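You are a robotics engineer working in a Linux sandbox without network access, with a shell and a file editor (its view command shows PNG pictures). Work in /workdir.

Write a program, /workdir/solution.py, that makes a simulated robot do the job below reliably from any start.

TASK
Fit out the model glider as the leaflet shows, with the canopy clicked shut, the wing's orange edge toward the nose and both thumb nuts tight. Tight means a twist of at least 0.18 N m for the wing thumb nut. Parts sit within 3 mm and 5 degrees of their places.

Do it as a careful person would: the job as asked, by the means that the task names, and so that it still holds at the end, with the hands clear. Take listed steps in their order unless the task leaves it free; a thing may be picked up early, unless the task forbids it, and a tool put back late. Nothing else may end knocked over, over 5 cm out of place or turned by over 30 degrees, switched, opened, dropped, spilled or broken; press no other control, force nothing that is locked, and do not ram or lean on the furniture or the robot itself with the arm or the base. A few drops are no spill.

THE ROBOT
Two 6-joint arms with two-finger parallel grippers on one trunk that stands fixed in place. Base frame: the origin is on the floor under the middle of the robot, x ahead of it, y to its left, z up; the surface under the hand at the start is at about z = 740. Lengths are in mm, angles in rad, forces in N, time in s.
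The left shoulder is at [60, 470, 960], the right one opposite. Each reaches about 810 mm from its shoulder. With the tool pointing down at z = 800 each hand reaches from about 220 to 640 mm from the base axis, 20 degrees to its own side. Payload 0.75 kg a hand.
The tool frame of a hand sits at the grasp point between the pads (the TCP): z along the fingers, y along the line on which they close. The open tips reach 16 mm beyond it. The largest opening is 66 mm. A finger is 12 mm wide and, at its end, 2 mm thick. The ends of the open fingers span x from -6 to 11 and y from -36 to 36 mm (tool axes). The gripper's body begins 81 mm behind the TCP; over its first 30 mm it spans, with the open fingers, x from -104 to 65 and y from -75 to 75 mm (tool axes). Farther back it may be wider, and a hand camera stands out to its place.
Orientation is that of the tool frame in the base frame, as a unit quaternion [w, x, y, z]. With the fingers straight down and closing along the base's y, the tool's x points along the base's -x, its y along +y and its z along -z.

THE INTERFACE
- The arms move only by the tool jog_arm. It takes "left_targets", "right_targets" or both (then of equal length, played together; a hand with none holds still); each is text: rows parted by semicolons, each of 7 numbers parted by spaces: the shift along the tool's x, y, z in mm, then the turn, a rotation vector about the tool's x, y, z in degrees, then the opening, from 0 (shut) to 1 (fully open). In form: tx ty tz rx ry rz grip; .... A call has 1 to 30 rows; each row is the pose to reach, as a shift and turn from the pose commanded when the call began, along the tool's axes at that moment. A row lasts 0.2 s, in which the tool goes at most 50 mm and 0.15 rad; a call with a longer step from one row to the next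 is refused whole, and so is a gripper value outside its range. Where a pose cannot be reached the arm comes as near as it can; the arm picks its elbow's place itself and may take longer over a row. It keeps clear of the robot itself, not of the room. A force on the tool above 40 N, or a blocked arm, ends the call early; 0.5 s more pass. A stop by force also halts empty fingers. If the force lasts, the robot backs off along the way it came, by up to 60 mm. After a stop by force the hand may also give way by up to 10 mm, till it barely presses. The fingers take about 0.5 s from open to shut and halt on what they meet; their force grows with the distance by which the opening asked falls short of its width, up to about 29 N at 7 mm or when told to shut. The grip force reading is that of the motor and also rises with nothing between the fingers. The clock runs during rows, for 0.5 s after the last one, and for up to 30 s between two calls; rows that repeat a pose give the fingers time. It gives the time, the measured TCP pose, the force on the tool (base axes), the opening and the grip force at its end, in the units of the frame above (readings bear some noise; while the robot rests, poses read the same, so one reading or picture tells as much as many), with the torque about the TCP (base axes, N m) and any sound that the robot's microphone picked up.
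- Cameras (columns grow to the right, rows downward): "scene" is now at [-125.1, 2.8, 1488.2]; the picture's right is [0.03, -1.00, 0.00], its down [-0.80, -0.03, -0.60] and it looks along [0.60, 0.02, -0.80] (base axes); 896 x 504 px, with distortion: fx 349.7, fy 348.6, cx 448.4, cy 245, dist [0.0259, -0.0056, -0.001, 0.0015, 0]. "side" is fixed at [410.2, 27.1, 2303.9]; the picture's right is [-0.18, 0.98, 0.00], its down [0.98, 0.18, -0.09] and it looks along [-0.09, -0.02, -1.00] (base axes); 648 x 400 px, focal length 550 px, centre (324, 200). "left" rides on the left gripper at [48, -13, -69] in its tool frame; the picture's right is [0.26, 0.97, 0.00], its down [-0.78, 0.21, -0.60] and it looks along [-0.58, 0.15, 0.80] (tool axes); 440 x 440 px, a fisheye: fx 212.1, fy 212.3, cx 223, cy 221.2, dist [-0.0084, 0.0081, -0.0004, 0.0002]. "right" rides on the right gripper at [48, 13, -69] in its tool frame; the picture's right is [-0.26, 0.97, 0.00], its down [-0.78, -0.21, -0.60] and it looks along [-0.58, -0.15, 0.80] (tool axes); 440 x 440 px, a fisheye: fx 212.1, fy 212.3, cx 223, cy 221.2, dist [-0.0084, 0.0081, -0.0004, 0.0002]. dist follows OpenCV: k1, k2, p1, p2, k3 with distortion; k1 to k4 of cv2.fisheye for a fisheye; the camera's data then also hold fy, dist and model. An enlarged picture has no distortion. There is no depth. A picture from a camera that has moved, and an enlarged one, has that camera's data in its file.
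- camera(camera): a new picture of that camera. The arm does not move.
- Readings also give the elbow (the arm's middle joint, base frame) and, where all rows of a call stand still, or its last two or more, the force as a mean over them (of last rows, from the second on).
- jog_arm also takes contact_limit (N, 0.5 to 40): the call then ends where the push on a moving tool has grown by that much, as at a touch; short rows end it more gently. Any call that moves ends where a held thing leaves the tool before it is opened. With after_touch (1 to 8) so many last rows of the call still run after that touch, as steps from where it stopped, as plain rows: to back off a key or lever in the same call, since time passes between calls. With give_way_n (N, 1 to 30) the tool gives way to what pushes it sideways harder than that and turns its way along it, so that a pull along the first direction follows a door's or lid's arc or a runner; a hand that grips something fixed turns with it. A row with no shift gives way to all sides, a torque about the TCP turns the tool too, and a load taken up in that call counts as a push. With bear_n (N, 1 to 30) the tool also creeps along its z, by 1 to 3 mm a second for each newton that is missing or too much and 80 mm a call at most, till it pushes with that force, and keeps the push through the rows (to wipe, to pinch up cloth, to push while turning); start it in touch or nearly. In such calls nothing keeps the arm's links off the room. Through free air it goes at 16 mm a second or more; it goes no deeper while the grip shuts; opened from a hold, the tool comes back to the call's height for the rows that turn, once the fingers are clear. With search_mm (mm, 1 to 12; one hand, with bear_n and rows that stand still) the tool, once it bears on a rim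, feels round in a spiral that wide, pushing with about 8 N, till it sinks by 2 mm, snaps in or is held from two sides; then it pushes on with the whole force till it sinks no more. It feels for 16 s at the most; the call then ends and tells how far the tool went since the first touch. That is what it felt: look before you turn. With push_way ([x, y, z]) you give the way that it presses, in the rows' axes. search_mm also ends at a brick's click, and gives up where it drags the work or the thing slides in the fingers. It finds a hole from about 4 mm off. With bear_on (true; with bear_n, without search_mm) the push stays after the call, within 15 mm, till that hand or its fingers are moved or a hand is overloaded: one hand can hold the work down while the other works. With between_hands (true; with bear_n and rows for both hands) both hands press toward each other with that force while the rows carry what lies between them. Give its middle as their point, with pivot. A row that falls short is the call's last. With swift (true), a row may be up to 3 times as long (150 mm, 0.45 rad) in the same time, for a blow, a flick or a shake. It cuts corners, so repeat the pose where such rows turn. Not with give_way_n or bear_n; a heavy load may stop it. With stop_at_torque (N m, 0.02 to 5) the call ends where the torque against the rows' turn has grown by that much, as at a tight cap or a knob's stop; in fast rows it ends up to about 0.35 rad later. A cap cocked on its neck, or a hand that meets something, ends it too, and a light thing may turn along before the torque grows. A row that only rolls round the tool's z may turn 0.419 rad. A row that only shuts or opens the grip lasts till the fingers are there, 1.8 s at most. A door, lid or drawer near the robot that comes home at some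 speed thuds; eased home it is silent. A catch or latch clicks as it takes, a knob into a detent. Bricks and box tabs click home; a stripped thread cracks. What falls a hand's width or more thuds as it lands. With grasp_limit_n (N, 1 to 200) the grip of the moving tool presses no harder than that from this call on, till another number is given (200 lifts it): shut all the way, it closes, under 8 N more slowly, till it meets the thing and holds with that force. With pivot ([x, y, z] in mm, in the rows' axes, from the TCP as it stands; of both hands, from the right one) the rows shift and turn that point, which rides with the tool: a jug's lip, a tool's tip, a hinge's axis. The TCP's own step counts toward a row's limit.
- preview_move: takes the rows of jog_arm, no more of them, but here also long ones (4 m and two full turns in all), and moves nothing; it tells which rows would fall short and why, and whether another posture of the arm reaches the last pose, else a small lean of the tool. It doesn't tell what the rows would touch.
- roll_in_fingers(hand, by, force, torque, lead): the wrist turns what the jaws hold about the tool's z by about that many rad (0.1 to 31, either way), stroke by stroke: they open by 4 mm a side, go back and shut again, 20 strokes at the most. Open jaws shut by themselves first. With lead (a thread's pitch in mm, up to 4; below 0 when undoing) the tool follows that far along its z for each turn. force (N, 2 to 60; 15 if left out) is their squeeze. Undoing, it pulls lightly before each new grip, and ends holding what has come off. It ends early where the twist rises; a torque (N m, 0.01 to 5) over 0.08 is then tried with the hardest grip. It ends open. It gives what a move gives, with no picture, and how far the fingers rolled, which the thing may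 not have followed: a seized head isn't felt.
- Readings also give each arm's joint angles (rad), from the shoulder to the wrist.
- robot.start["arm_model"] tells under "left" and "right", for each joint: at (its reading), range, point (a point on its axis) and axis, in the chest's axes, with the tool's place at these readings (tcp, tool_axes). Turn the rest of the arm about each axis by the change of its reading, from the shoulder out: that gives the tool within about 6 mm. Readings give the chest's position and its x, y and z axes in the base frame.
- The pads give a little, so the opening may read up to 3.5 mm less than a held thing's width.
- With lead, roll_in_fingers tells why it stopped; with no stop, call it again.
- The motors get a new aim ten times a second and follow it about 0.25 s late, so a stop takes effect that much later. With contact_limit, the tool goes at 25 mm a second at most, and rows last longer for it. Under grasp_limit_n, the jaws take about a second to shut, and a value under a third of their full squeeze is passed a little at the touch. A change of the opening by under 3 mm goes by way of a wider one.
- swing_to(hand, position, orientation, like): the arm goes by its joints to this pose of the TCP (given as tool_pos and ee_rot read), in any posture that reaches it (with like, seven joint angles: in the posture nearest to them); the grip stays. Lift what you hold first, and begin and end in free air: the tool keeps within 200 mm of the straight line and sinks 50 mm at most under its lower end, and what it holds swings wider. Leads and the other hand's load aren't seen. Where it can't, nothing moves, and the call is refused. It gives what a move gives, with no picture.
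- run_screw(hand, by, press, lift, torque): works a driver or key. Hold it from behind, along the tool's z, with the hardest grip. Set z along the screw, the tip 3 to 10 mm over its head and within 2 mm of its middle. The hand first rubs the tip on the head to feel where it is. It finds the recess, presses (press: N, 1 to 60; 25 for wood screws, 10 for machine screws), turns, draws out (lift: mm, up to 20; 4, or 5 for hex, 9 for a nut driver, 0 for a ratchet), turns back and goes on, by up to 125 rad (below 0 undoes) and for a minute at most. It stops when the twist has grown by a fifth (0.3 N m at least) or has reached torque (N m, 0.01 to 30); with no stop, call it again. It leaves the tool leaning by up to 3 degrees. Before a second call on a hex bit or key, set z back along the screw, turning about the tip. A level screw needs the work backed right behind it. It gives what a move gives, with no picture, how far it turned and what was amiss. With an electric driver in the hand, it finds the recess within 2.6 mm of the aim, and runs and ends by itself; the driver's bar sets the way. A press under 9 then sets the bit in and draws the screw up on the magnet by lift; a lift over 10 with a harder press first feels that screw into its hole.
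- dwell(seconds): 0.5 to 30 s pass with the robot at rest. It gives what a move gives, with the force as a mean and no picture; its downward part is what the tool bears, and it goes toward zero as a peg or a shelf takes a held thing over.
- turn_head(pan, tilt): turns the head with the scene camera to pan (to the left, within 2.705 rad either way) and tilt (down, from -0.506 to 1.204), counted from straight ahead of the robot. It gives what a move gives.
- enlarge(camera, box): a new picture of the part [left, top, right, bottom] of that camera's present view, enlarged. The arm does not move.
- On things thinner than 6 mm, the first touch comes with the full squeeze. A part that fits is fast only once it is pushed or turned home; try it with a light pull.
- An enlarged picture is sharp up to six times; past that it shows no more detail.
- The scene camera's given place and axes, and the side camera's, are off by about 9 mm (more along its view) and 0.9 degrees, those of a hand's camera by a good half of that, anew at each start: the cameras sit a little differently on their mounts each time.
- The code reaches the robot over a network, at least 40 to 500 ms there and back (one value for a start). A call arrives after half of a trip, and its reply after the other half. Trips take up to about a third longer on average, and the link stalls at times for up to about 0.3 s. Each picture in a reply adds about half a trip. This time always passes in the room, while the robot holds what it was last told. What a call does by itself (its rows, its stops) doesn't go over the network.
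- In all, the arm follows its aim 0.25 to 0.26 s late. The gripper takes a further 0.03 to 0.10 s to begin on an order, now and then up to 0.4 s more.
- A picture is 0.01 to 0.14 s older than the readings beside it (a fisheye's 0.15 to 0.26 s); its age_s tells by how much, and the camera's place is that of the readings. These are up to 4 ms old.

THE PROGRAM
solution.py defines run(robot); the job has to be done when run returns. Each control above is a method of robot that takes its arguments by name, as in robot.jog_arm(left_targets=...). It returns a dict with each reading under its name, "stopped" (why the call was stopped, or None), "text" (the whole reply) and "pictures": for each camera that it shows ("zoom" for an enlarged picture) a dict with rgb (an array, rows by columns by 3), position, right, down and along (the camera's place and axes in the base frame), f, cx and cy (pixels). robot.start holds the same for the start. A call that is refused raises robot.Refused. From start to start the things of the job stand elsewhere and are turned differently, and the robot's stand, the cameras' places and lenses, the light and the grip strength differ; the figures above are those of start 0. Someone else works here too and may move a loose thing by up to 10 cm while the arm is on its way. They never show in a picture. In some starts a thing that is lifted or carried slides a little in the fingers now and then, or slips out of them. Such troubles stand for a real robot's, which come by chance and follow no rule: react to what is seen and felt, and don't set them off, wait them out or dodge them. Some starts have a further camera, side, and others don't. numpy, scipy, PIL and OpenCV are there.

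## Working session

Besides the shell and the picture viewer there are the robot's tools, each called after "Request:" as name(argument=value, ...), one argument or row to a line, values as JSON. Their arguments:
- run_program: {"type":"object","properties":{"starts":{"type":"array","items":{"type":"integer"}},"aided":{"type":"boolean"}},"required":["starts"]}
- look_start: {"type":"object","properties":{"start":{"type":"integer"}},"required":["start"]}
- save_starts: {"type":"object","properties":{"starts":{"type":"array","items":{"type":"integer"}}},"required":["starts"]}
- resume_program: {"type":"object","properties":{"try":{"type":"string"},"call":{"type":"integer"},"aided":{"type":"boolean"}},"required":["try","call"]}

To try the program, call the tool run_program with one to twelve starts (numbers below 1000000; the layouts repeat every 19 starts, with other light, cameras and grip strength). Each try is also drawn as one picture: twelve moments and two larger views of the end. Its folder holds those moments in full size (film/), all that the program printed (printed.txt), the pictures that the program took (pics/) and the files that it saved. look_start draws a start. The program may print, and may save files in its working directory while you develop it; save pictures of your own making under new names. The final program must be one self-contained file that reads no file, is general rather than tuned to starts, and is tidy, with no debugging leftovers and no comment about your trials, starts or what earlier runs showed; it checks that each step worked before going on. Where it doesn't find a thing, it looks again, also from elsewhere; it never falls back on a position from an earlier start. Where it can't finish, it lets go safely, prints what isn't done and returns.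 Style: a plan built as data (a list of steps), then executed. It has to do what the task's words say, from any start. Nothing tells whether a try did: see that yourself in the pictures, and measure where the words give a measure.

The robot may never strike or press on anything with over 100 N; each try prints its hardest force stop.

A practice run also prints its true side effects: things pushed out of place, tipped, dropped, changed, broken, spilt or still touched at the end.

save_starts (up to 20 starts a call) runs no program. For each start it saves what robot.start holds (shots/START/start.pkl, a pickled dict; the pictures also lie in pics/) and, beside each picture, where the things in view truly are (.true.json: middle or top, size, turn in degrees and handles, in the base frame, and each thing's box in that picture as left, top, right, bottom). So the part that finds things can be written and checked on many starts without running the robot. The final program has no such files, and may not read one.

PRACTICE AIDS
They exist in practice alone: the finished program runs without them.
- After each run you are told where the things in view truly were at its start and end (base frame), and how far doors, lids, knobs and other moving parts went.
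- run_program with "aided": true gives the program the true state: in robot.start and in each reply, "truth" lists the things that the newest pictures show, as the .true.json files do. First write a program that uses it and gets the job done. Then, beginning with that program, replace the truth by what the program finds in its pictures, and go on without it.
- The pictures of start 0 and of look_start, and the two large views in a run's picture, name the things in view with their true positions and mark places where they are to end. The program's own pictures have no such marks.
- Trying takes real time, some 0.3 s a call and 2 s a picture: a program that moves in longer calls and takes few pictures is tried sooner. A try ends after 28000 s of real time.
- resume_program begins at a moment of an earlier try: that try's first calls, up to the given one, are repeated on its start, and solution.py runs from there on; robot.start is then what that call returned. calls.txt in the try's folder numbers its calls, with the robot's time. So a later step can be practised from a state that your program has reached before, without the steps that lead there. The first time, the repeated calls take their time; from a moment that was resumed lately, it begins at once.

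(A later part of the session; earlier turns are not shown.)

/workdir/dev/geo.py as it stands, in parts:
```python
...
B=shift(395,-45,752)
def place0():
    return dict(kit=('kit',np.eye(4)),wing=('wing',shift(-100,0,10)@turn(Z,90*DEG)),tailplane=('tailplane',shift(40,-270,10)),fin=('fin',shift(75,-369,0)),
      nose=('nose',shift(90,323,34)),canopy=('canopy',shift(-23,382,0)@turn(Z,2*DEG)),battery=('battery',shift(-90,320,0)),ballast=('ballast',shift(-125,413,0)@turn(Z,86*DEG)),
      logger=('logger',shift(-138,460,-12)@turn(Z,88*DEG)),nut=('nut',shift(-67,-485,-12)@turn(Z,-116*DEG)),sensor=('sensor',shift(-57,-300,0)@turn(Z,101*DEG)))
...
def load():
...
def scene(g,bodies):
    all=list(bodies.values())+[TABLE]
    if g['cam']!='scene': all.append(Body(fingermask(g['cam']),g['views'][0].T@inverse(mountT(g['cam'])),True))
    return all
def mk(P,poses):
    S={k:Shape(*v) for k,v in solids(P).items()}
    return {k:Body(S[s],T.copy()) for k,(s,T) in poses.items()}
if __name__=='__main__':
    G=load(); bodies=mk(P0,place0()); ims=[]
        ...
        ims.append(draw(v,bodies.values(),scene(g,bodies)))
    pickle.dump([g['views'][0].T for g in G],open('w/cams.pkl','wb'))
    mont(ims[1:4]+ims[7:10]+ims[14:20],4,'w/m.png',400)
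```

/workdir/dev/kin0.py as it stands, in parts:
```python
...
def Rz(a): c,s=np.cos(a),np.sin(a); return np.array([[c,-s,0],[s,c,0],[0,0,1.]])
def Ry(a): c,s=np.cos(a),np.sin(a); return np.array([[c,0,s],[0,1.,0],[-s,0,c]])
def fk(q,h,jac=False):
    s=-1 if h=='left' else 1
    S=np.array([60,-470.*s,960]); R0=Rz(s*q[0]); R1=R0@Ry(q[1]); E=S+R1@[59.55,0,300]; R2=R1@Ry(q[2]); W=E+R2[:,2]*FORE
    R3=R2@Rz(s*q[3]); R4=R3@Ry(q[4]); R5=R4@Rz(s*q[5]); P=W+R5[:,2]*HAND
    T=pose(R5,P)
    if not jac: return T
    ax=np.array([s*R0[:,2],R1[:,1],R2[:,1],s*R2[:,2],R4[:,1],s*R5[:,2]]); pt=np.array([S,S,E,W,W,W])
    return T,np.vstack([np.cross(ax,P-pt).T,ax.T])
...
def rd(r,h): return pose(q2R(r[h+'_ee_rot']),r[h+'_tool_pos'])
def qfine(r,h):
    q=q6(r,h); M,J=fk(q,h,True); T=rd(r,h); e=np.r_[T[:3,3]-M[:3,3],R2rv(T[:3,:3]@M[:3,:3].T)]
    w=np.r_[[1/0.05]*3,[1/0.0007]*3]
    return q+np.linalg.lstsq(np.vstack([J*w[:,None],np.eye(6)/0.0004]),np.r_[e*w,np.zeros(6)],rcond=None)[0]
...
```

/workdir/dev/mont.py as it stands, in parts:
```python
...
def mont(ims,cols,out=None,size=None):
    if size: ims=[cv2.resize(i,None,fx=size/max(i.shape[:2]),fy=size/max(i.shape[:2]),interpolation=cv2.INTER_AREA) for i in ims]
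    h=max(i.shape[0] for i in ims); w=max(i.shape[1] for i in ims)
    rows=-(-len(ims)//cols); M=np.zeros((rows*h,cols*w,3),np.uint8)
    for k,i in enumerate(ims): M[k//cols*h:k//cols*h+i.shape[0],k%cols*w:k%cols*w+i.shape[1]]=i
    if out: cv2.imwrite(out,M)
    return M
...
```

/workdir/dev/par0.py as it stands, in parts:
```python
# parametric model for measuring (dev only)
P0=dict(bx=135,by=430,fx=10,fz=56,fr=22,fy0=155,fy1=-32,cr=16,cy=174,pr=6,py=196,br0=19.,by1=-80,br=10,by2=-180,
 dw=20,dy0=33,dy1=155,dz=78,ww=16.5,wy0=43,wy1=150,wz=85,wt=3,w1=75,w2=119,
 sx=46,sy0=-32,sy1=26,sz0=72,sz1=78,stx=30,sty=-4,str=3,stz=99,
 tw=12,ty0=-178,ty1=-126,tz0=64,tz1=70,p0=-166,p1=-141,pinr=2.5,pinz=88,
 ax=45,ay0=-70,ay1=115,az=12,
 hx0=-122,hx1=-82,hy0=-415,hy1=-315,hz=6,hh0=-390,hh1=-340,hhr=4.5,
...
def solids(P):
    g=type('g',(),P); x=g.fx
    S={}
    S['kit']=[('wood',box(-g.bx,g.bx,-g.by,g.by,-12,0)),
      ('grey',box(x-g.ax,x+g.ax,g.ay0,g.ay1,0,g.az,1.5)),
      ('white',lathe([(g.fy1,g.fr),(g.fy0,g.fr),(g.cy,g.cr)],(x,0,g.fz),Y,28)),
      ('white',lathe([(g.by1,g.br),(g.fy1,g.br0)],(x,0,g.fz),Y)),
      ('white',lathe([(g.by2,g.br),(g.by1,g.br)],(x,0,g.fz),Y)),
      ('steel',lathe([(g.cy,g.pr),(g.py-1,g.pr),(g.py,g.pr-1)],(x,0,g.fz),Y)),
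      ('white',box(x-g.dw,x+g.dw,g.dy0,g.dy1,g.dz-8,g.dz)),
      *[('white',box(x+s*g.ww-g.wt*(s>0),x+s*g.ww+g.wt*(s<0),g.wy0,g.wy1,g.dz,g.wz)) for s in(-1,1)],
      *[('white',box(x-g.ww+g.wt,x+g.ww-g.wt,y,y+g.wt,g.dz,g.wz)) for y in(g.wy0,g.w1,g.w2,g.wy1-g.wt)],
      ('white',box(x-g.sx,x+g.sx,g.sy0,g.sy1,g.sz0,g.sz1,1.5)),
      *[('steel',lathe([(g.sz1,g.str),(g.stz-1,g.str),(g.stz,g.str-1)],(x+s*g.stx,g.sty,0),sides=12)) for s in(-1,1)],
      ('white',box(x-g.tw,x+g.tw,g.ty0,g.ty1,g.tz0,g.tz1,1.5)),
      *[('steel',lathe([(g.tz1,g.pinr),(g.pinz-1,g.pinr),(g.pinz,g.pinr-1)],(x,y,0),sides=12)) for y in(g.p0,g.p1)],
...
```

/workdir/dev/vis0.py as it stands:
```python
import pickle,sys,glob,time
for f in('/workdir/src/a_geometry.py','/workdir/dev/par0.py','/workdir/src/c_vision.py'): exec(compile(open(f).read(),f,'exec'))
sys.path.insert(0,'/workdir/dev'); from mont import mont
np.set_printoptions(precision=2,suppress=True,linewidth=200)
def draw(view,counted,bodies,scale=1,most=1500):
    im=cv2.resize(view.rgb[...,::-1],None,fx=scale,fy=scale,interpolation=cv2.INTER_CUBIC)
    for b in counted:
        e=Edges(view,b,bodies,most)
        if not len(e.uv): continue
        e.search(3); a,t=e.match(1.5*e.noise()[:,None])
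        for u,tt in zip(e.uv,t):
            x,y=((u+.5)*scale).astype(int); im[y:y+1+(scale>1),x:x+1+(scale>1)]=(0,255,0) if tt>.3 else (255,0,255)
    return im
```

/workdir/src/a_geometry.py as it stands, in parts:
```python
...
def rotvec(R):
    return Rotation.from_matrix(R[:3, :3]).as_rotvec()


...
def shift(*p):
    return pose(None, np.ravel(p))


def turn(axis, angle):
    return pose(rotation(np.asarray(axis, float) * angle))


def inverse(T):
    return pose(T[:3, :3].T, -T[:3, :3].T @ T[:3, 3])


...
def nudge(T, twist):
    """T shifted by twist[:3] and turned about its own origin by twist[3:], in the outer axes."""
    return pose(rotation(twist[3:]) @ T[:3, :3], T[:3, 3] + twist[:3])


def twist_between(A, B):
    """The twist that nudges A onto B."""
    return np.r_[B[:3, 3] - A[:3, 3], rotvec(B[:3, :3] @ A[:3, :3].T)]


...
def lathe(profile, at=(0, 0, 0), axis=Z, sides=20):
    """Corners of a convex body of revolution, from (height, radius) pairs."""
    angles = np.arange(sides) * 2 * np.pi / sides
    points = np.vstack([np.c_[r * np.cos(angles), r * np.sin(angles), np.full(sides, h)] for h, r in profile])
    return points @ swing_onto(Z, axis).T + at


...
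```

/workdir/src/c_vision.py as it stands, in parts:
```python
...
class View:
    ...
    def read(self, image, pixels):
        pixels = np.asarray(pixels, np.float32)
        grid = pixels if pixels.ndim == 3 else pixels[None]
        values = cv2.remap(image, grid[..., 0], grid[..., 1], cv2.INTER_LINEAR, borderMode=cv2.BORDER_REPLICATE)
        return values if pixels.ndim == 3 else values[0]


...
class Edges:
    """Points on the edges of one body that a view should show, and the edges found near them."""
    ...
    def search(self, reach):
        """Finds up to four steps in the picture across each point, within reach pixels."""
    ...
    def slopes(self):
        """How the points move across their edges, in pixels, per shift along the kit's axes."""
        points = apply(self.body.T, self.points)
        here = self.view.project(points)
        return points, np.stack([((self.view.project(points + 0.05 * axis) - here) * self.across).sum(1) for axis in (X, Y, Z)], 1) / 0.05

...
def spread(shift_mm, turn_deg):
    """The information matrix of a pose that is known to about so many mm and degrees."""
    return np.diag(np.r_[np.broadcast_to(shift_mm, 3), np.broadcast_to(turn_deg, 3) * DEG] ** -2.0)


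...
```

View /workdir/w/m.png

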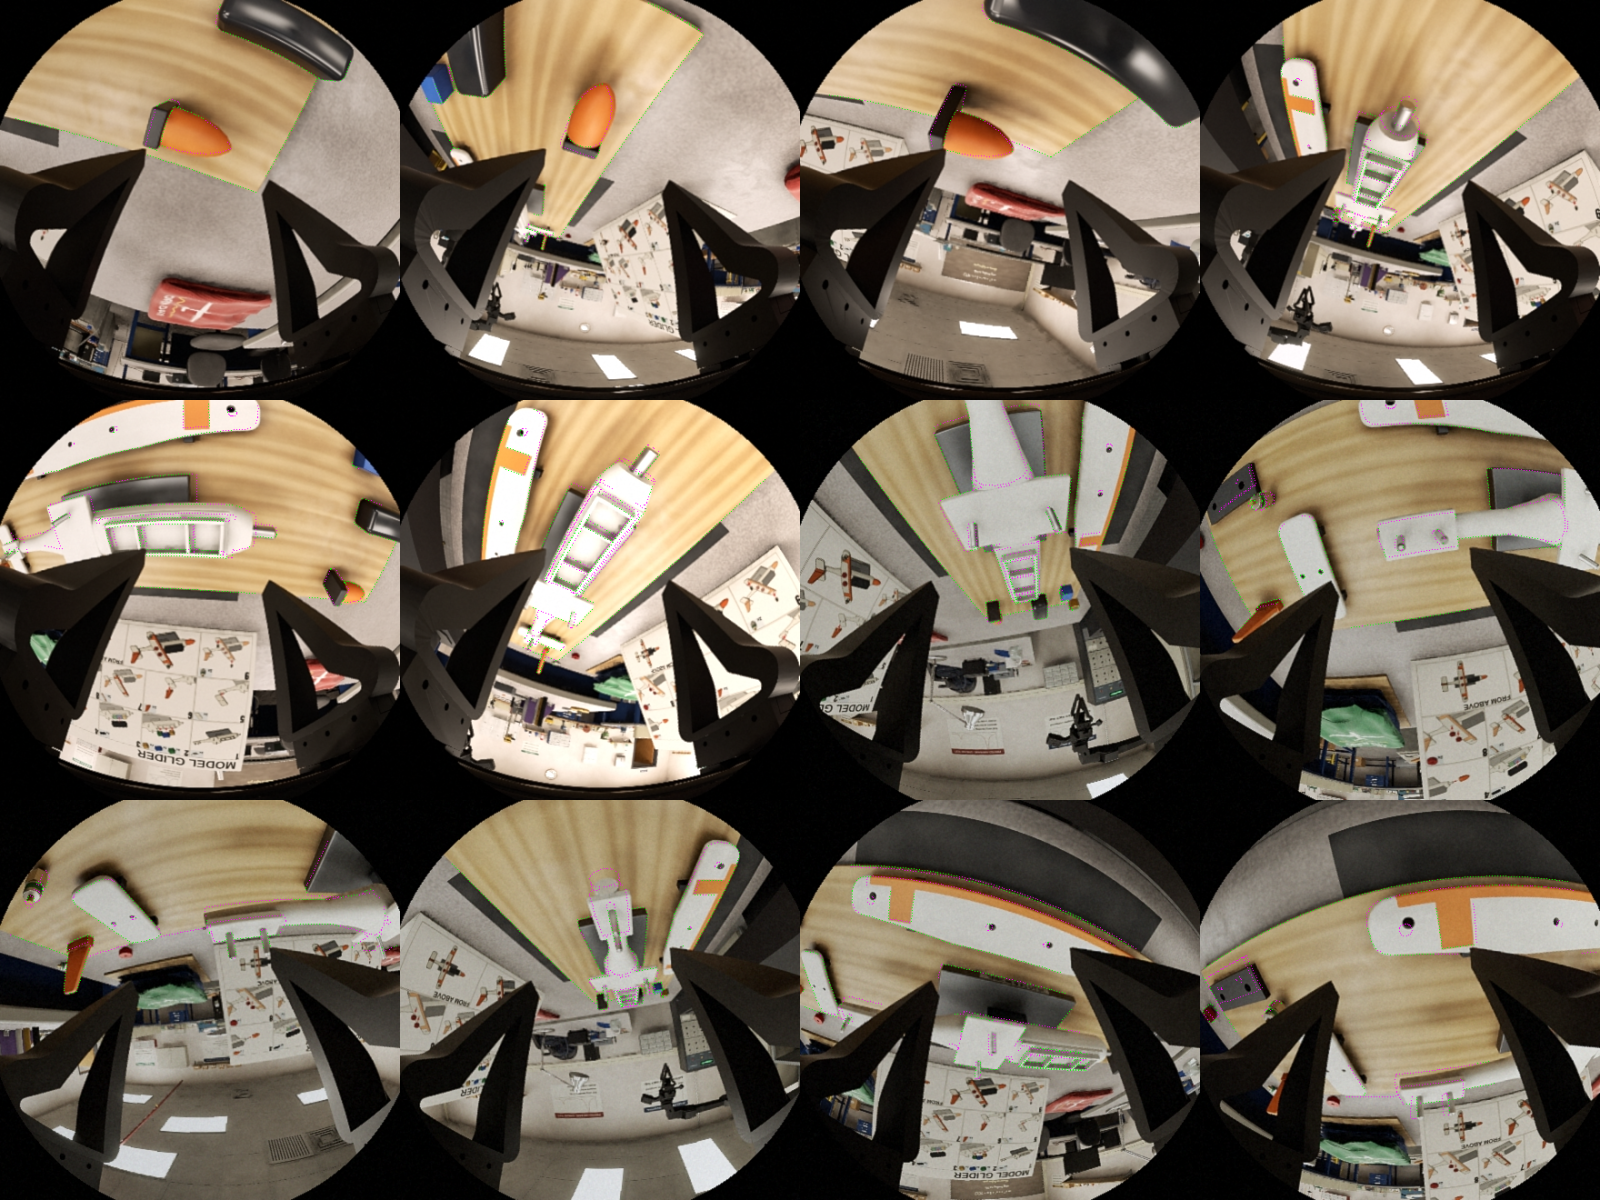

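```bash
cd /workdir; cat > dev/ba.py <<'E'
exec(open('/workdir/dev/geo.py').read().split("if __name__")[0])
def adjust(G,P,poses,rounds,fixed=('bx','by'),sig=3.0,zoom=True,only=None):
    names=[k for k in P if k not in fixed]; Pp=dict(P)
    for reach in rounds:
        bodies=mk(P,poses); base={k:np.vstack([c for m,c in v]) for k,v in solids(P).items()}
        D={k:[] for k in base}
        for j,n in enumerate(names):
            for k,v in solids({**P,n:P[n]+1e-3}).items():
                d=(np.vstack([c for m,c in v])-base[k])/1e-3
                if abs(d).max()>1e-6: D[k].append((j,d))
        bn=[k for k in bodies if k!='kit']; N=len(names)+6*len(bn)+6*len(G); E=[]
        for gi,g in enumerate(G):
            all=scene(g,bodies)
            for v in g['views'][:None if zoom else 1]:
                for k,b in bodies.items():
                    if k in g.get('skip',()): continue
                    e=Edges(v,b,all,900,4)
                    if len(e.uv)<3: continue
                    e.search(int(np.clip(reach*v.focal[0]/np.median(e.range),3,40))); E.append((gi,k,e))
        x=np.zeros(N); JS=[]
        for gi,k,e in E:
            pts,sl=e.slopes(); cols=[]; J=[]; sh=e.body.shape
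            lo,hi=sh.edge_span[e.pieces].T; f=(lo+(hi-lo)*e.fraction)[:,None]; ia,ib=sh.edge_ends[e.pieces].T
            for j,d in D[poses[k][0]]: cols.append(j); J.append((((d[ia]*(1-f)+d[ib]*f)@e.body.T[:3,:3].T)*sl).sum(1)[:,None])
            if k!='kit': o=len(names)+6*bn.index(k); cols+=range(o,o+6); J+=[sl,np.cross(pts-e.body.T[:3,3],sl)]
            o=len(names)+6*len(bn)+6*gi; cols+=range(o,o+6); J+=[-sl,-np.cross(pts-e.view.T[:3,3],sl)]
            JS.append((np.array(cols),np.hstack(J)))
        for tol in np.geomspace(.8,.2,7)*reach:
            H=np.zeros((N,N)); b=np.zeros(N); res=[]
            for (gi,k,e),(c,J) in zip(E,JS):
                t=np.maximum(tol*e.view.focal[0]/e.range,0.7); ap=e.found-(J@x[c])[:,None]; tr=e.strength/(1+(ap/t[:,None])**2)**2; i=tr.argmax(1); r=np.arange(len(i))
                w=tr[r,i]/t**2; H[np.ix_(c,c)]+=(J.T*w)@J; b[c]+=(J.T*w)@e.found[r,i]; res.append(tr[r,i])
            pr=np.r_[[sig**-2]*len(names),np.tile(np.diag(spread((2,2,.3),(.1,.1,2))),len(bn)),np.tile(np.diag(spread(10,3)),len(G))]
            b[:len(names)]+=[(Pp[n]-P[n])/sig**2 for n in names]
            x=np.linalg.solve(H+np.diag(pr),b)
        for j,n in enumerate(names): P[n]+=x[j]
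        for j,k in enumerate(bn): o=len(names)+6*j; poses[k]=(poses[k][0],nudge(poses[k][1],x[o:o+6]))
        for j,g in enumerate(G):
            o=len(names)+6*len(bn)+6*j; T=nudge(g['views'][0].T,x[o:o+6])
            for v in g['views']: v.T=T
        print(reach,np.concatenate(res).mean(),abs(x[:len(names)]).max())
    sd=np.sqrt(np.diag(np.linalg.inv(H+np.diag(pr))))
    print(' '.join('%s=%.2f%s'%(n,P[n],'?' if sd[j]>.3 else '') for j,n in enumerate(names)))
    for k in bn: print(k,poses[k][1][:3,3],rotvec(poses[k][1])/DEG)
def show(G,P,poses,which,cols=4,size=400,scale=1):
    bodies=mk(P,poses); mont([draw(G[i]['views'][j],bodies.values(),scene(G[i],bodies),scale) for i,j in which],cols,'/workdir/w/m.png',size)
if __name__=='__main__':
    G=load(); P=dict(P0); poses=place0()
    for g,T in zip(G,pickle.load(open('w/cams.pkl','rb'))):
        for v in g['views']: v.T=T
    adjust(G,P,poses,[7,7,5,5,4,3,3,2,2,1.5,1])
    pickle.dump((P,poses,[g['views'][0].T for g in G]),open('w/ba.pkl','wb'))
    show(G,P,poses,[(i,1) for i in(1,4,6,7,8,10,12,13,15,16,17,19)])
E
time python3 dev/ba.py
```

```text
7 0.5812896091586806 8.30369792976157
7 0.6242228383507896 5.914150251658315
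5 0.5965217933644289 2.3710790785340894
5 0.5922800178092142 1.3955001018610904
4 0.5670128702859034 0.5698331808604435
3 0.5359601014809346 0.5415797453129456
3 0.5373706685450077 0.836146251335056
2 0.5034740130158365 0.5922997190110469
2 0.5028863909492728 0.37292103886569455
1.5 0.4864991376798424 0.6559599119931688
1 0.47542813855391397 0.5259156006809771
fx=10.43 fz=58.21 fr=23.90 fy0=153.46 fy1=-35.00 cr=16.16 cy=172.28 pr=6.02 py=195.91 br0=22.89 by1=-90.84? br=4.45 by2=-178.75? dw=21.47 dy0=30.00 dy1=152.11 dz=75.14 ww=16.47 wy0=41.00 wy1=148.10 wz=83.27 wt=2.81 w1=73.16 w2=117.21 sx=46.09 sy0=-34.18 sy1=23.91 sz0=69.83 sz1=75.36 stx=30.10 sty=-5.13 str=3.02 stz=99.47 tw=13.83 ty0=-178.53 ty1=-128.43 tz0=68.68 tz1=75.55 p0=-165.51 p1=-141.34 pinr=2.54 pinz=92.89 ax=45.03 ay0=-70.18 ay1=109.91 az=14.54 hx0=-113.49 hx1=-86.71 hy0=-411.05 hy1=-310.61 hz=10.04 hh0=-386.31? hh1=-335.73? hhr=15.91 nx=14.85 ny0=310.54 ny1=322.39 nz=50.68 nx0=90.68 wle=27.96? wte=-28.36? wmid=60.06 wtip=180.57 wtt=-12.32? wr=11.68 wr2=18.89 wth=8.87 whx=-0.09? why=30.05 whr=3.37 wsx=7.95? wsy=152.31 wsr=4.17 wox=19.10? woy=157.81 wo1=108.15 wo2=132.28 wo3=-15.14? wer=2.85 px=22.97 pyy=65.12 prr=11.55 pth=7.55 phr=2.68 ph0=-12.04 ph1=12.07 per=1.89 f0=-23.15? f1=22.67? fw=6.39 fb=13.48 ft=3.25 fa0=-22.85? fa1=23.33? fb0=-29.99? fb1=-6.00? fh=74.91 frr=3.64 n0=16.14 n1=16.15 n2=15.37 n3=12.91 n4=8.53 n5=2.74 nh1=15.51? nh2=25.79? nh3=36.11 nh4=45.18 nh5=51.40 cl=57.17 cw=19.89 ch=31.48 crr=8.59 cer=6.26? nur=13.09 nuh=16.15 nuo=3.34 e0=3.60 e1=5.34 e2=21.20 e3=7.70 e4=29.75 e5=3.09 e6=35.50 e7=20.96 e8=29.03 ehex=8.89
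wing [-99.99  -0.15  10.6 ] [ 0.05  0.02 90.01]
tailplane [  40.3  -270.76   10.76] [-0.19  0.04 -0.02]
fin [  75.25 -370.88    0.66] [0.01 0.16 0.04]
nose [ 90.57 322.88  34.3 ] [0.24 0.01 0.22]
canopy [-22.97 382.56   0.36] [-0.43 -0.11  1.39]
battery [-90.66 320.47   0.92] [0.13 0.55 0.14]
ballast [-125.97  413.62    0.46] [-0.06  0.05 86.4 ]
logger [-138.68  460.42  -11.23] [ 0.03  0.05 88.47]
nut [ -67.42 -485.63  -12.13] [   0.18    0.24 -115.87]
sensor [ -57.06 -300.88    1.05] [-0.33  0.17 96.87]
real	0m30.566s
user	0m42.521s
sys	0m0.706s
```

View /workdir/w/m.png

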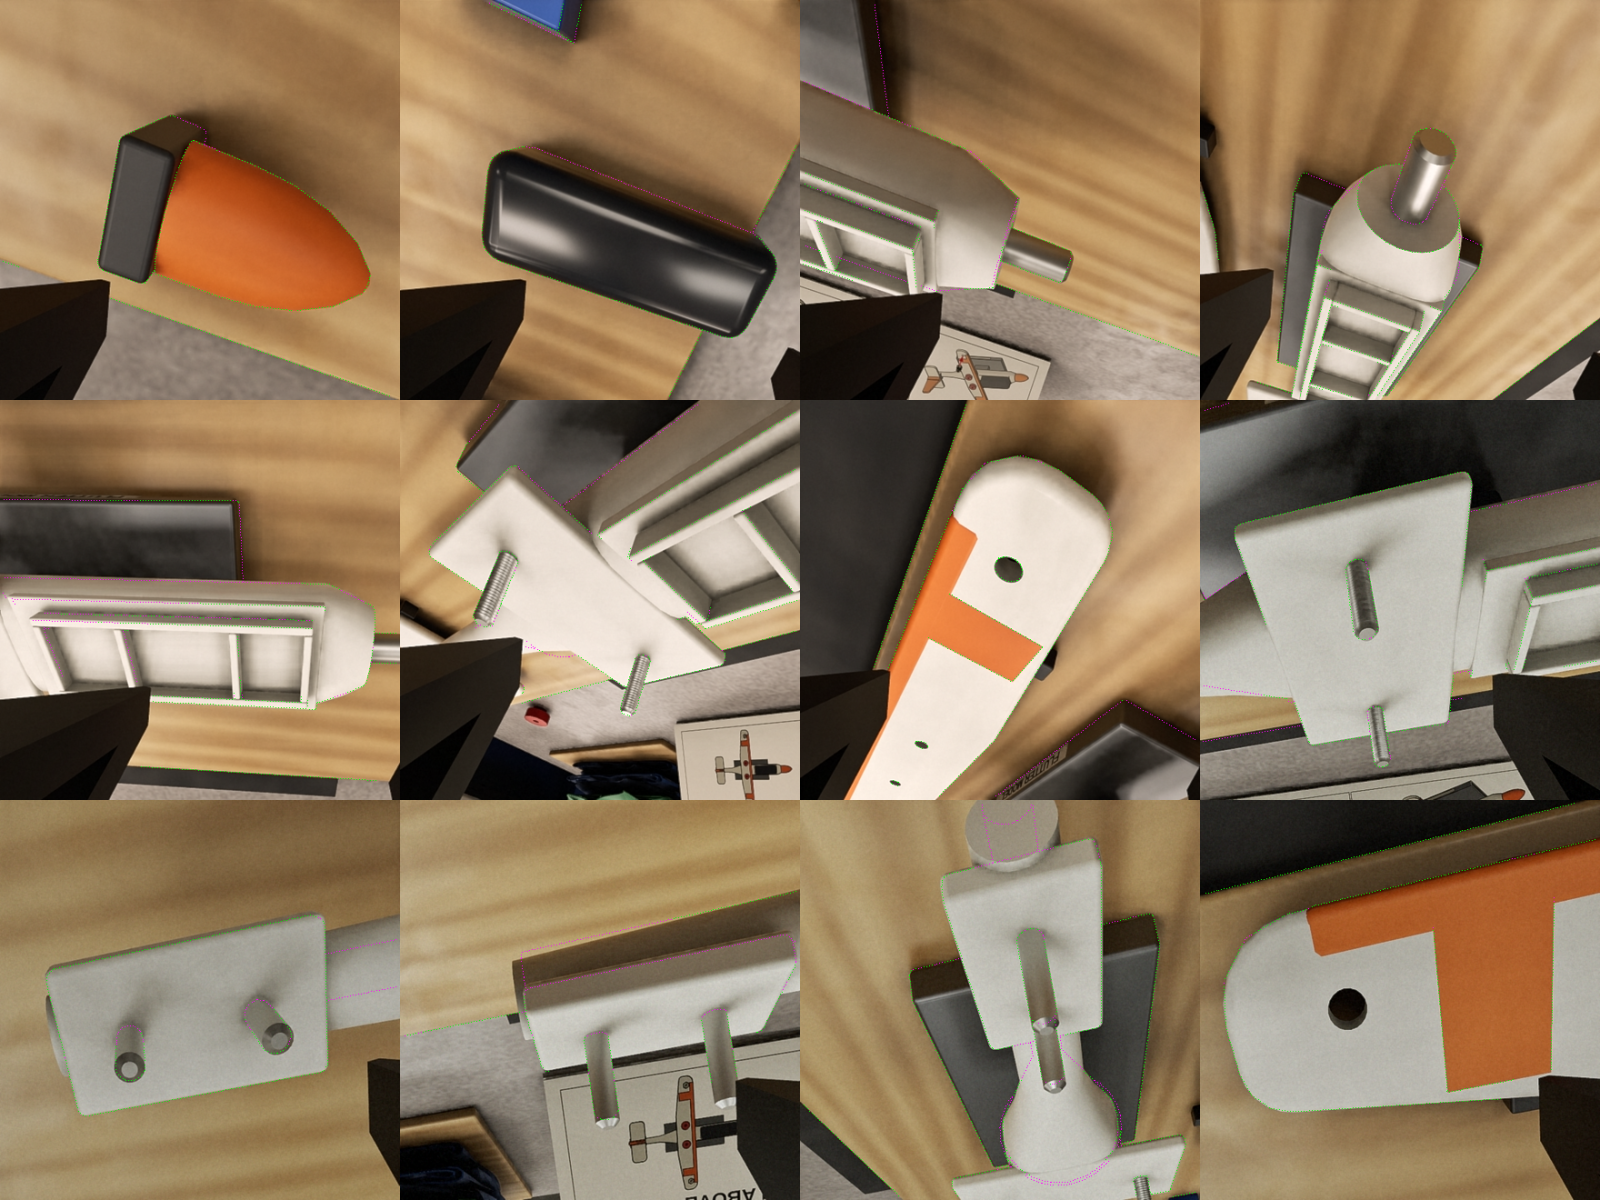

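```bash
cd /workdir; python3 - <<'E'
s=open('dev/par0.py').read()
s=s.replace("""      ('white',lathe([(g.by1,g.br),(g.fy1,g.br0)],(x,0,g.fz),Y)),
      ('white',lathe([(g.by2,g.br),(g.by1,g.br)],(x,0,g.fz),Y)),""","""      ('white',np.vstack([lathe([(g.by1,g.br)],(x,0,g.bz1),Y),lathe([(g.fy1,g.br0)],(x,0,g.fz),Y)])),
      ('white',np.vstack([lathe([(g.by1,g.br)],(x,0,g.bz1),Y),lathe([(g.by2,g.br2)],(x,0,g.bz2),Y)])),
      *[('black',box(-100-g.r1,-100+g.r1,s*g.r2-g.r3,s*g.r2+g.r3,0,10,1)) for s in(-1,1)],
      *[('black',box(40+s*g.r4-g.r5,40+s*g.r4+g.r5,-270-g.r6,-270+g.r6,0,10,1)) for s in(-1,1)],
      ('black',box(x-g.k0,x+g.k0,g.k1,g.k2,10,40,1)),""")
s=s.replace("box(-g.bx,g.bx,-g.by,g.by,-12,0)","box(-g.bx,g.bx,-g.by,g.by,-12,0,g.bre)")
s=s.replace("P0=dict(","P0=dict(bz1=60,bz2=60,br2=10,r1=30,r2=112,r3=5,r4=40,r5=5,r6=26,k0=8,k1=-5,k2=45,bre=1.5,")
open('dev/par0.py','w').write(s)
E
cat > w/b2.py <<'E'
exec(open('/workdir/dev/ba.py').read().rsplit("if __name__",1)[0])
G=load(); P,poses,cams=pickle.load(open('w/ba.pkl','rb')); P={**P0,**P}
for g,T in zip(G,cams):
    for v in g['views']: v.T=T
P.update(br=12,by1=-85,by2=-180,hx0=-120,hx1=-80,hy0=-410,hy1=-310,hz=10,hh0=-388,hh1=-332,hhr=4.5,az=14,wsy=152,stx=30,why=30,ph0=-12,ph1=12,nuh=15,e2=19,e7=22,e8=27,ehex=9.81,e0=4,e1=5,e3=8,e6=36,fx=10,nx0=90,ch=32)
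adjust(G,P,poses,[5,4,4,3,3,2,2,1.5,1,1],fixed=('bx','wsy','why','stx','ph0','ph1','fx','nx0','ehex','ch'))
pickle.dump((P,poses,[g['views'][0].T for g in G]),open('w/ba2.pkl','wb'))
show(G,P,poses,[(i,1) for i in(14,16,17,20,21,22,23,24,25,27,5,3)])
bodies=mk(P,poses); mont([draw(G[0]['views'][j],bodies.values(),scene(G[0],bodies),1) for j in (2,3,4,5)],2,'/workdir/w/m2.png',800)
E
python3 w/b2.py
```

```text
5 0.5997207182913643 4.759064066163263
4 0.5818680321848936 1.3055487750350878
4 0.584535492335819 1.4996506610159896
3 0.5558901414804919 1.9084276103307016
3 0.5567211615730233 1.578153707235452
2 0.5244561931265465 2.3557101829851788
2 0.5260155884529681 2.0466015741468127
1.5 0.5093151056965253 1.649130191324806
1 0.5043522360317388 1.6491055774185828
1 0.5043471700847023 1.675458624851262
bz1=63.10 bz2=63.89 br2=8.04 r1=28.11 r2=109.99 r3=4.90 r4=40.07 r5=4.87 r6=25.08 k0=6.25? k1=-4.07? k2=49.59 bre=1.56 by=429.43 fz=57.62 fr=23.82 fy0=153.58 fy1=-27.42 cr=16.13 cy=172.02 pr=6.01 py=195.64 br0=23.50 by1=-83.85 br=10.03 by2=-180.00 dw=21.43 dy0=30.04 dy1=151.87 dz=74.52 ww=16.44 wy0=41.07 wy1=147.89 wz=82.64 wt=2.81 w1=73.11 w2=117.05 sx=46.03 sy0=-33.97 sy1=24.02 sz0=69.24 sz1=74.73 sty=-5.00 str=3.01 stz=98.82 tw=14.07 ty0=-177.96 ty1=-127.97 tz0=68.21 tz1=75.02 p0=-164.98 p1=-140.95 pinr=2.52 pinz=94.82 ax=44.96 ay0=-69.90 ay1=109.78 az=14.12 hx0=-119.43 hx1=-85.39 hy0=-409.82 hy1=-310.01 hz=9.78 hh0=-387.66? hh1=-331.81? hhr=8.75 nx=14.84 ny0=309.91 ny1=321.71 nz=50.30 wle=27.90? wte=-28.33? wmid=59.64? wtip=180.15 wtt=-12.30? wr=11.63 wr2=18.77 wth=8.84 whx=-0.08? whr=3.32 wsx=7.91? wsr=4.16 wox=19.12? woy=157.52 wo1=107.90 wo2=131.98 wo3=-15.10? wer=2.87 px=22.97 pyy=65.02 prr=11.58 pth=7.79 phr=2.67 per=2.15 f0=-23.12? f1=22.62? fw=6.39 fb=13.46 ft=3.22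 fa0=-22.82? fa1=23.30? fb0=-29.99? fb1=-6.02? fh=74.80 frr=3.66 n0=16.17 n1=16.13 n2=15.33 n3=12.94 n4=8.61 n5=2.79 nh1=16.41? nh2=26.07? nh3=36.10? nh4=45.11 nh5=51.40 cl=56.93 cw=19.79 crr=8.53 cer=7.08 nur=13.04 nuh=16.30 nuo=3.33 e0=4.19 e1=6.20 e2=21.27 e3=7.56 e4=29.32 e5=3.05 e6=34.89 e7=20.32 e8=28.40
wing [-100.14   -0.01   10.08] [ 0.03  0.02 90.  ]
tailplane [  39.92 -270.05   10.18] [-0.16 -0.04 -0.  ]
fin [  74.81 -369.96    0.26] [-0.01  0.07  0.03]
nose [ 89.99 322.21  33.87] [ 0.14 -0.01  0.16]
canopy [-23.39 381.69   0.03] [-0.37 -0.13  1.44]
battery [-90.81 319.89   0.42] [0.24 0.68 0.17]
ballast [-126.03  412.64   -0.05] [-0.12  0.08 86.21]
logger [-138.74  459.21  -11.84] [ 0.06  0.08 88.74]
nut [ -67.79 -484.18  -12.45] [   0.28    0.34 -116.15]
sensor [ -56.95 -299.99    1.11] [-0.26 -0.15 89.37]
```

View /workdir/w/m.png

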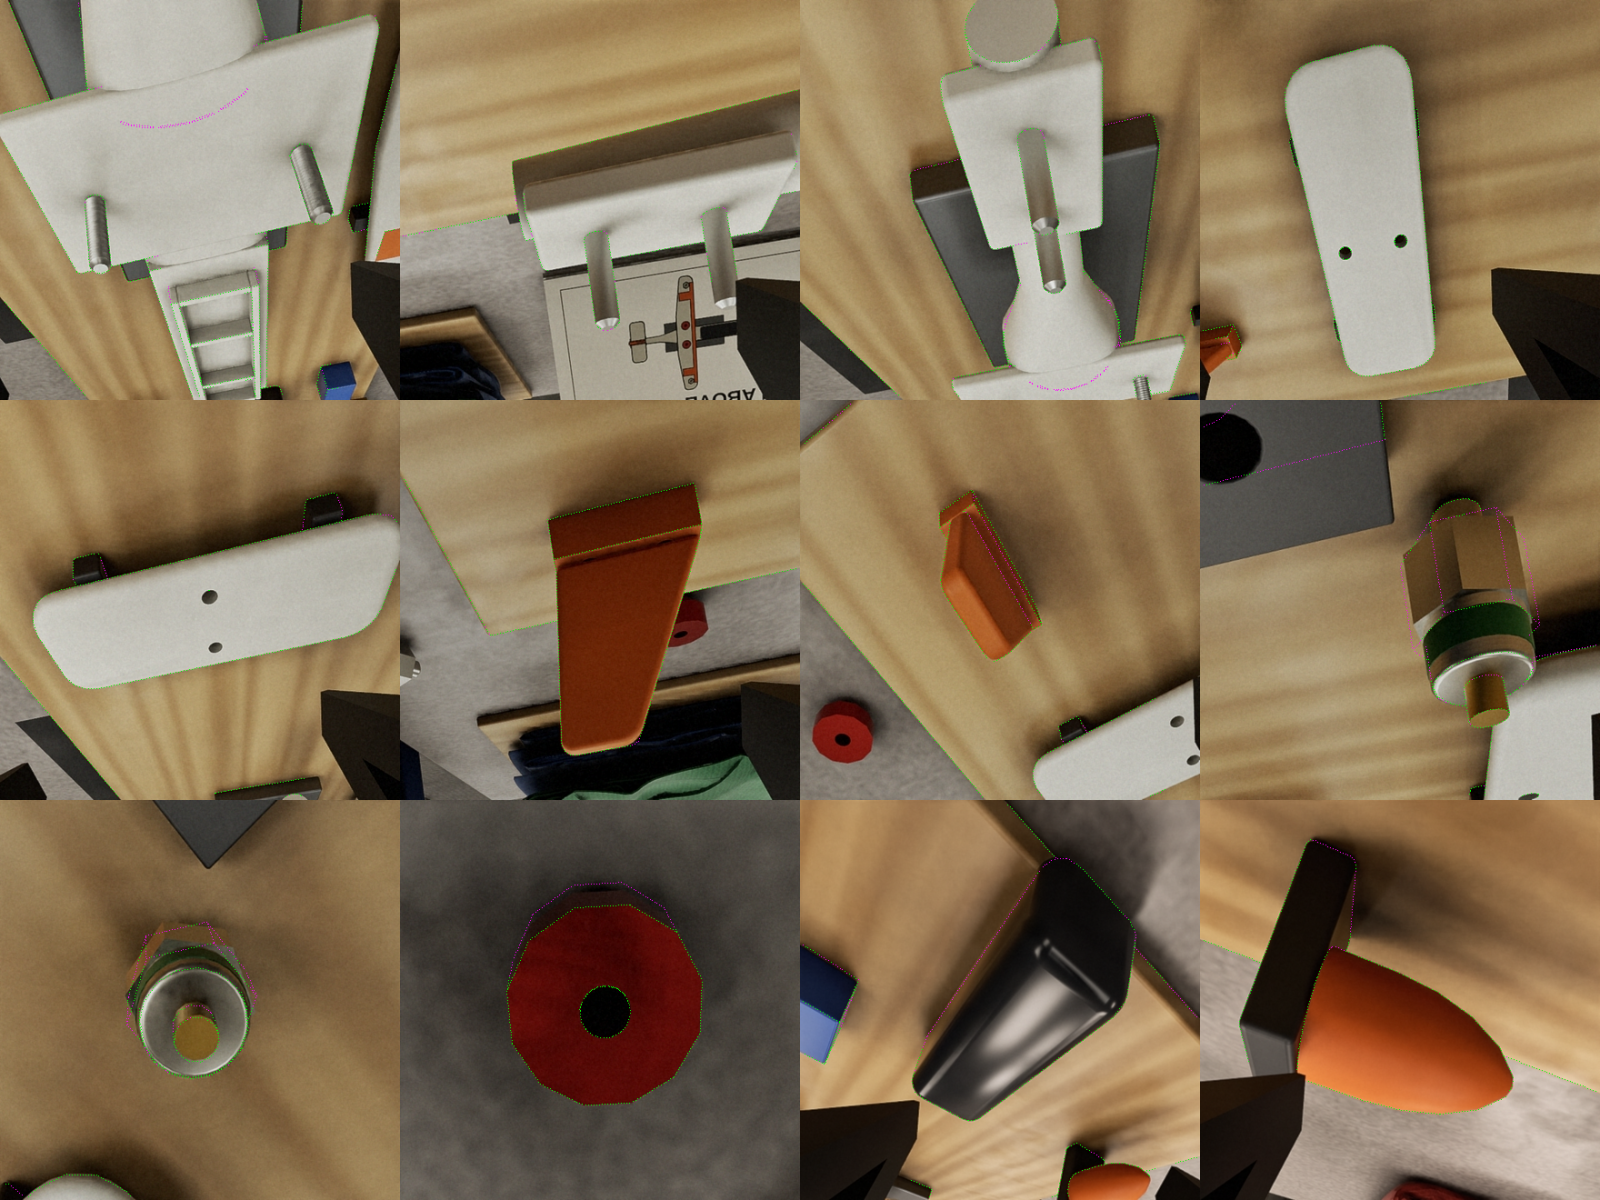

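View /workdir/w/m2.png

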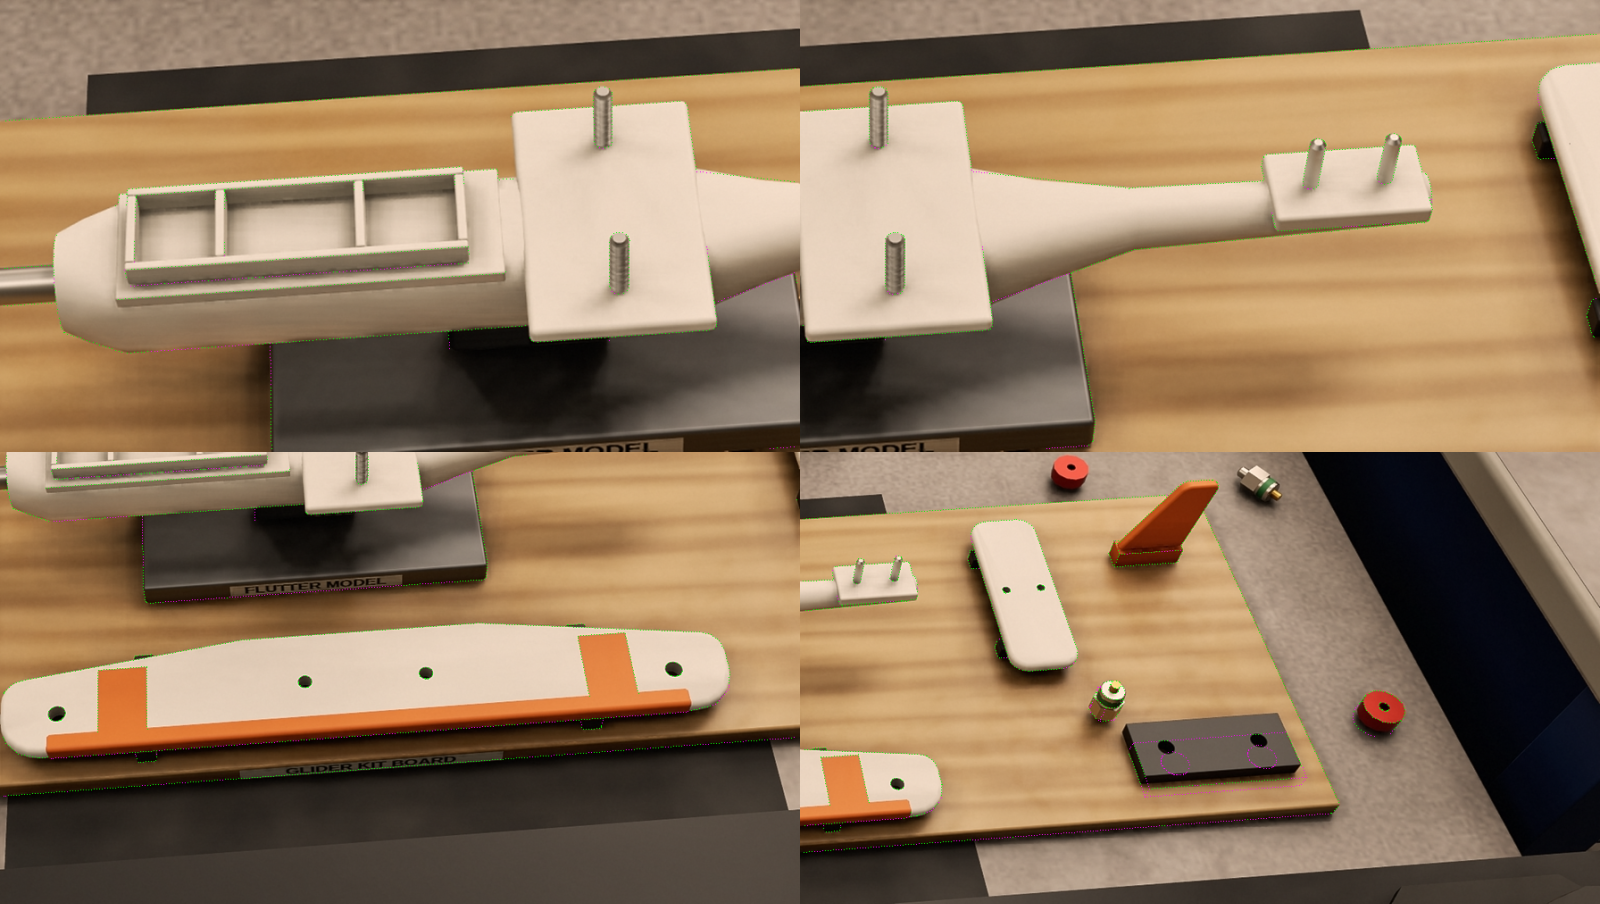

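```bash
cd /workdir; cat > w/b3.py <<'E'
exec(open('/workdir/dev/ba.py').read().rsplit("if __name__",1)[0])
G=load(); P,poses,cams=pickle.load(open('w/ba2.pkl','rb')); P={**P0,**P}
for g,T in zip(G,cams):
    for v in g['views']: v.T=T
P.update(hx0=-108,hx1=-72,hh0=-388,hh1=-332,hhr=4.5,nuh=12,e2=20,e1=6,fy1=-30)
poses['sensor']=('sensor',shift(-57,-300,0)@turn(Z,71*DEG)); poses['nut']=('nut',shift(0,0,3)@poses['nut'][1])
adjust(G,P,poses,[3,3,2,2,1.5,1,1],fixed=('bx','wsy','why','stx','ph0','ph1','fx','nx0','ch','fy1'))
pickle.dump((P,poses,[g['views'][0].T for g in G]),open('w/ba3.pkl','wb'))
E
python3 w/b3.py | tail -12 | grep -oE "\b(h[xyzh][01r]?|nu[rho]|e[0-9]|ehex|br0|f[ab]?[01bwth])=[-0-9.?]+|^(nut|sensor).*" | tr '\n' ' '
cat > w/k1.py <<'E'
exec(open('/workdir/dev/geo.py').read().split("if __name")[0])
import kin0
from scipy.optimize import least_squares
G=load(); P,poses,cams=pickle.load(open('w/ba3.pkl','rb'))
def grav(q,h):
    T,J=kin0.fk(q,h,True); W=T[:3,3]-199.7*T[:3,2]; ax=J[3:].T
    S=np.array([60,470 if h=='left' else -470,960]); s=-1 if h=='left' else 1
    E=S+kin0.Rz(s*q[0])@kin0.Ry(q[1])@[59.55,0,300]
    pts=[S,S,E,W,W,W]; m=[(1,0.8,(S+E)/2),(2,0.7,(E+W)/2),(5,0.85,W+85*T[:3,2])]
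    return np.array([sum(ax[j]@np.cross((c-pts[j])/1000,[0,0,-9.81*mm]) for k,mm,c in m if k>=j) for j in range(6)])
for h in('left','right'):
    D=[(kin0.qfine(g['r'],h),B@T,g) for i,(g,T) in enumerate(zip(G,cams)) if g['cam']==h and i not in(26,28,27)]
    M=[inverse(kin0.rd(g['r'],h))@g['views'][0].given for q,T,g in D]; print('mount',np.mean([m[:3,3] for m in M],0),np.mean([rotvec(m) for m in M],0)/DEG); M=M[0]
    for use in ([0,0],[1,0],[1,1]):
        def res(x):
            out=[]
            for q,T,g in D:
                t=twist_between(nudge(np.eye(4),x[18:24]*[1,1,1,0,0,.001])@kin0.fk(q+x[:6]*DEG+use[0]*x[12:18]*grav(q,h)*DEG,h)@nudge(M,x[6:12]*[1,1,1,DEG,DEG,DEG]),T); out+=[t[:3],t[3:]/DEG*3]
            return np.r_[np.concatenate(out),x[:18]*0.03,x[18:]*(0.1 if use[1] else 10)]
        s=least_squares(res,np.zeros(24)); r=s.fun[:-24].reshape(-1,6)
        print(h,use,'off',s.x[:6],'mount',s.x[6:12],'comp',s.x[12:18],s.x[18:],'rms',r.std(0)/[1,1,1,3,3,3])
    print(r/[1,1,1,3,3,3])
E
python3 w/k1.py
```

```text
br0=22.87 hx0=-110.04 hx1=-70.32 hy0=-409.83 hy1=-310.17 hz=9.82 hh0=-389.99 hh1=-330.02 hhr=5.15 f0=-23.12? f1=22.59? fw=6.37 fb=13.46 ft=3.21 fa0=-22.82? fa1=23.28? fb0=-29.97? fb1=-6.00? fh=74.78 nur=13.02 nuh=12.86 nuo=3.32 e0=4.06 e1=6.81 e2=18.84 e3=7.98 e4=29.04 e5=3.03 e6=34.87 e7=20.65 e8=28.52 ehex=9.84 nut [ -67.85 -484.18   -8.87] [   0.34    0.36 -116.21] sensor [ -57.27 -300.17    1.21] [-0.11  0.14 70.58] mount [ 46.84 -12.37 -68.69] [-31.14 -23.99  72.47]
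left [0, 0] off [-0.79 -0.74  0.81  2.73 -1.11  2.19] mount [ 2.4  -1.54 -1.86  0.63 -0.29 -1.5 ] comp [-0.  0.  0. -0.  0. -0.] [-0.03  0.03 -0.01 -0.    0.    0.01] rms [0.79 0.84 0.65 0.2  0.09 0.14]
left [1, 0] off [-0.78 -0.71  0.3   2.77 -1.19  2.22] mount [ 2.05 -1.51 -2.1   0.64 -0.34 -1.47] comp [-0.   -0.01  0.2   0.62 -0.3  -0.  ] [-0.02  0.02 -0.    0.    0.    0.01] rms [0.63 0.84 0.58 0.2  0.11 0.14]
left [1, 1] off [-0.71 -0.55  0.23  2.75 -1.04  2.3 ] mount [ 1.42 -1.49 -2.62  0.62 -0.13 -1.43] comp [-0.    0.01  0.04 -0.08 -0.45  0.  ] [-1.86  1.74 -1.33 -0.    0.    0.98] rms [0.5  0.58 0.47 0.19 0.08 0.14]
[[ 0.87 -0.84 -0.23  0.44  0.2   0.13]
 [-0.24  0.63 -0.11  0.16  0.12  0.07]
 [ 0.31  0.05 -0.05  0.1   0.19 -0.07]
 [-0.38 -0.6  -0.9   0.09 -0.03 -0.08]
 [-0.58  0.02  0.05 -0.08  0.    0.23]
 [-0.44 -0.28  1.18  0.02 -0.04  0.17]
 [ 0.21  0.2  -0.32 -0.27  0.03  0.01]
 [-0.01  1.12  0.15 -0.26 -0.01 -0.23]
 [-0.18 -0.02 -0.18 -0.02  0.01  0.02]
 [-0.19 -0.3  -0.2   0.02  0.02  0.01]
 [-0.41  0.76  0.43 -0.19 -0.01 -0.15]
 [ 1.03 -0.72  0.17 -0.11  0.12 -0.2 ]]
mount [ 48.3   12.98 -70.38] [-25.74 -33.34 100.87]
right [0, 0] off [-1.07 -0.21  0.07  2.73  0.1  -3.18] mount [-4.75 -2.22  8.98  0.11  0.48 -2.34] comp [ 0. -0.  0. -0.  0.  0.] [-0.01 -0.01 -0.    0.    0.   -0.  ] rms [0.66 0.68 0.94 0.16 0.29 0.09]
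right [1, 0] off [-1.07 -0.36  0.33  2.71  0.15 -3.16] mount [-4.63 -2.17  9.15  0.1   0.51 -2.34] comp [-0.    0.03 -0.1   0.1  -0.19  0.  ] [-0.01 -0.01 -0.    0.    0.   -0.  ] rms [0.67 0.6  0.93 0.17 0.28 0.09]
right [1, 1] off [-1.04 -0.34  0.23  2.72  0.25 -3.12] mount [-5.09 -2.2   8.69  0.11  0.6  -2.37] comp [-0.    0.04 -0.15 -0.21 -0.22  0.  ] [-0.87 -0.72 -1.09  0.    0.   -0.46] rms [0.66 0.47 0.94 0.16 0.28 0.09]
[[ 0.26  0.78  0.95 -0.28  0.34  0.01]
 [-0.71 -0.39 -0.85  0.14 -0.02  0.14]
 [-0.12 -0.44 -0.74 -0.17 -0.2   0.  ]
 [-0.37  0.26 -0.42  0.09 -0.09  0.03]
 [-0.18 -0.29 -0.46  0.1   0.17 -0.06]
 [ 1.61  0.58  2.77 -0.26  0.83 -0.2 ]
 [-1.06  0.12 -0.31 -0.25 -0.32  0.  ]
 [-0.27 -1.02  0.48  0.17 -0.06  0.08]
 [ 0.02  0.23 -0.61  0.1   0.04 -0.02]
 [ 1.04 -0.3  -0.32  0.03 -0.18  0.09]
 [-0.04  0.48 -0.65  0.04 -0.14 -0.  ]
 [-0.3  -0.18 -0.03  0.14  0.07  0.2 ]
 [ 0.11  0.16  0.18 -0.06 -0.12  0.03]]
```

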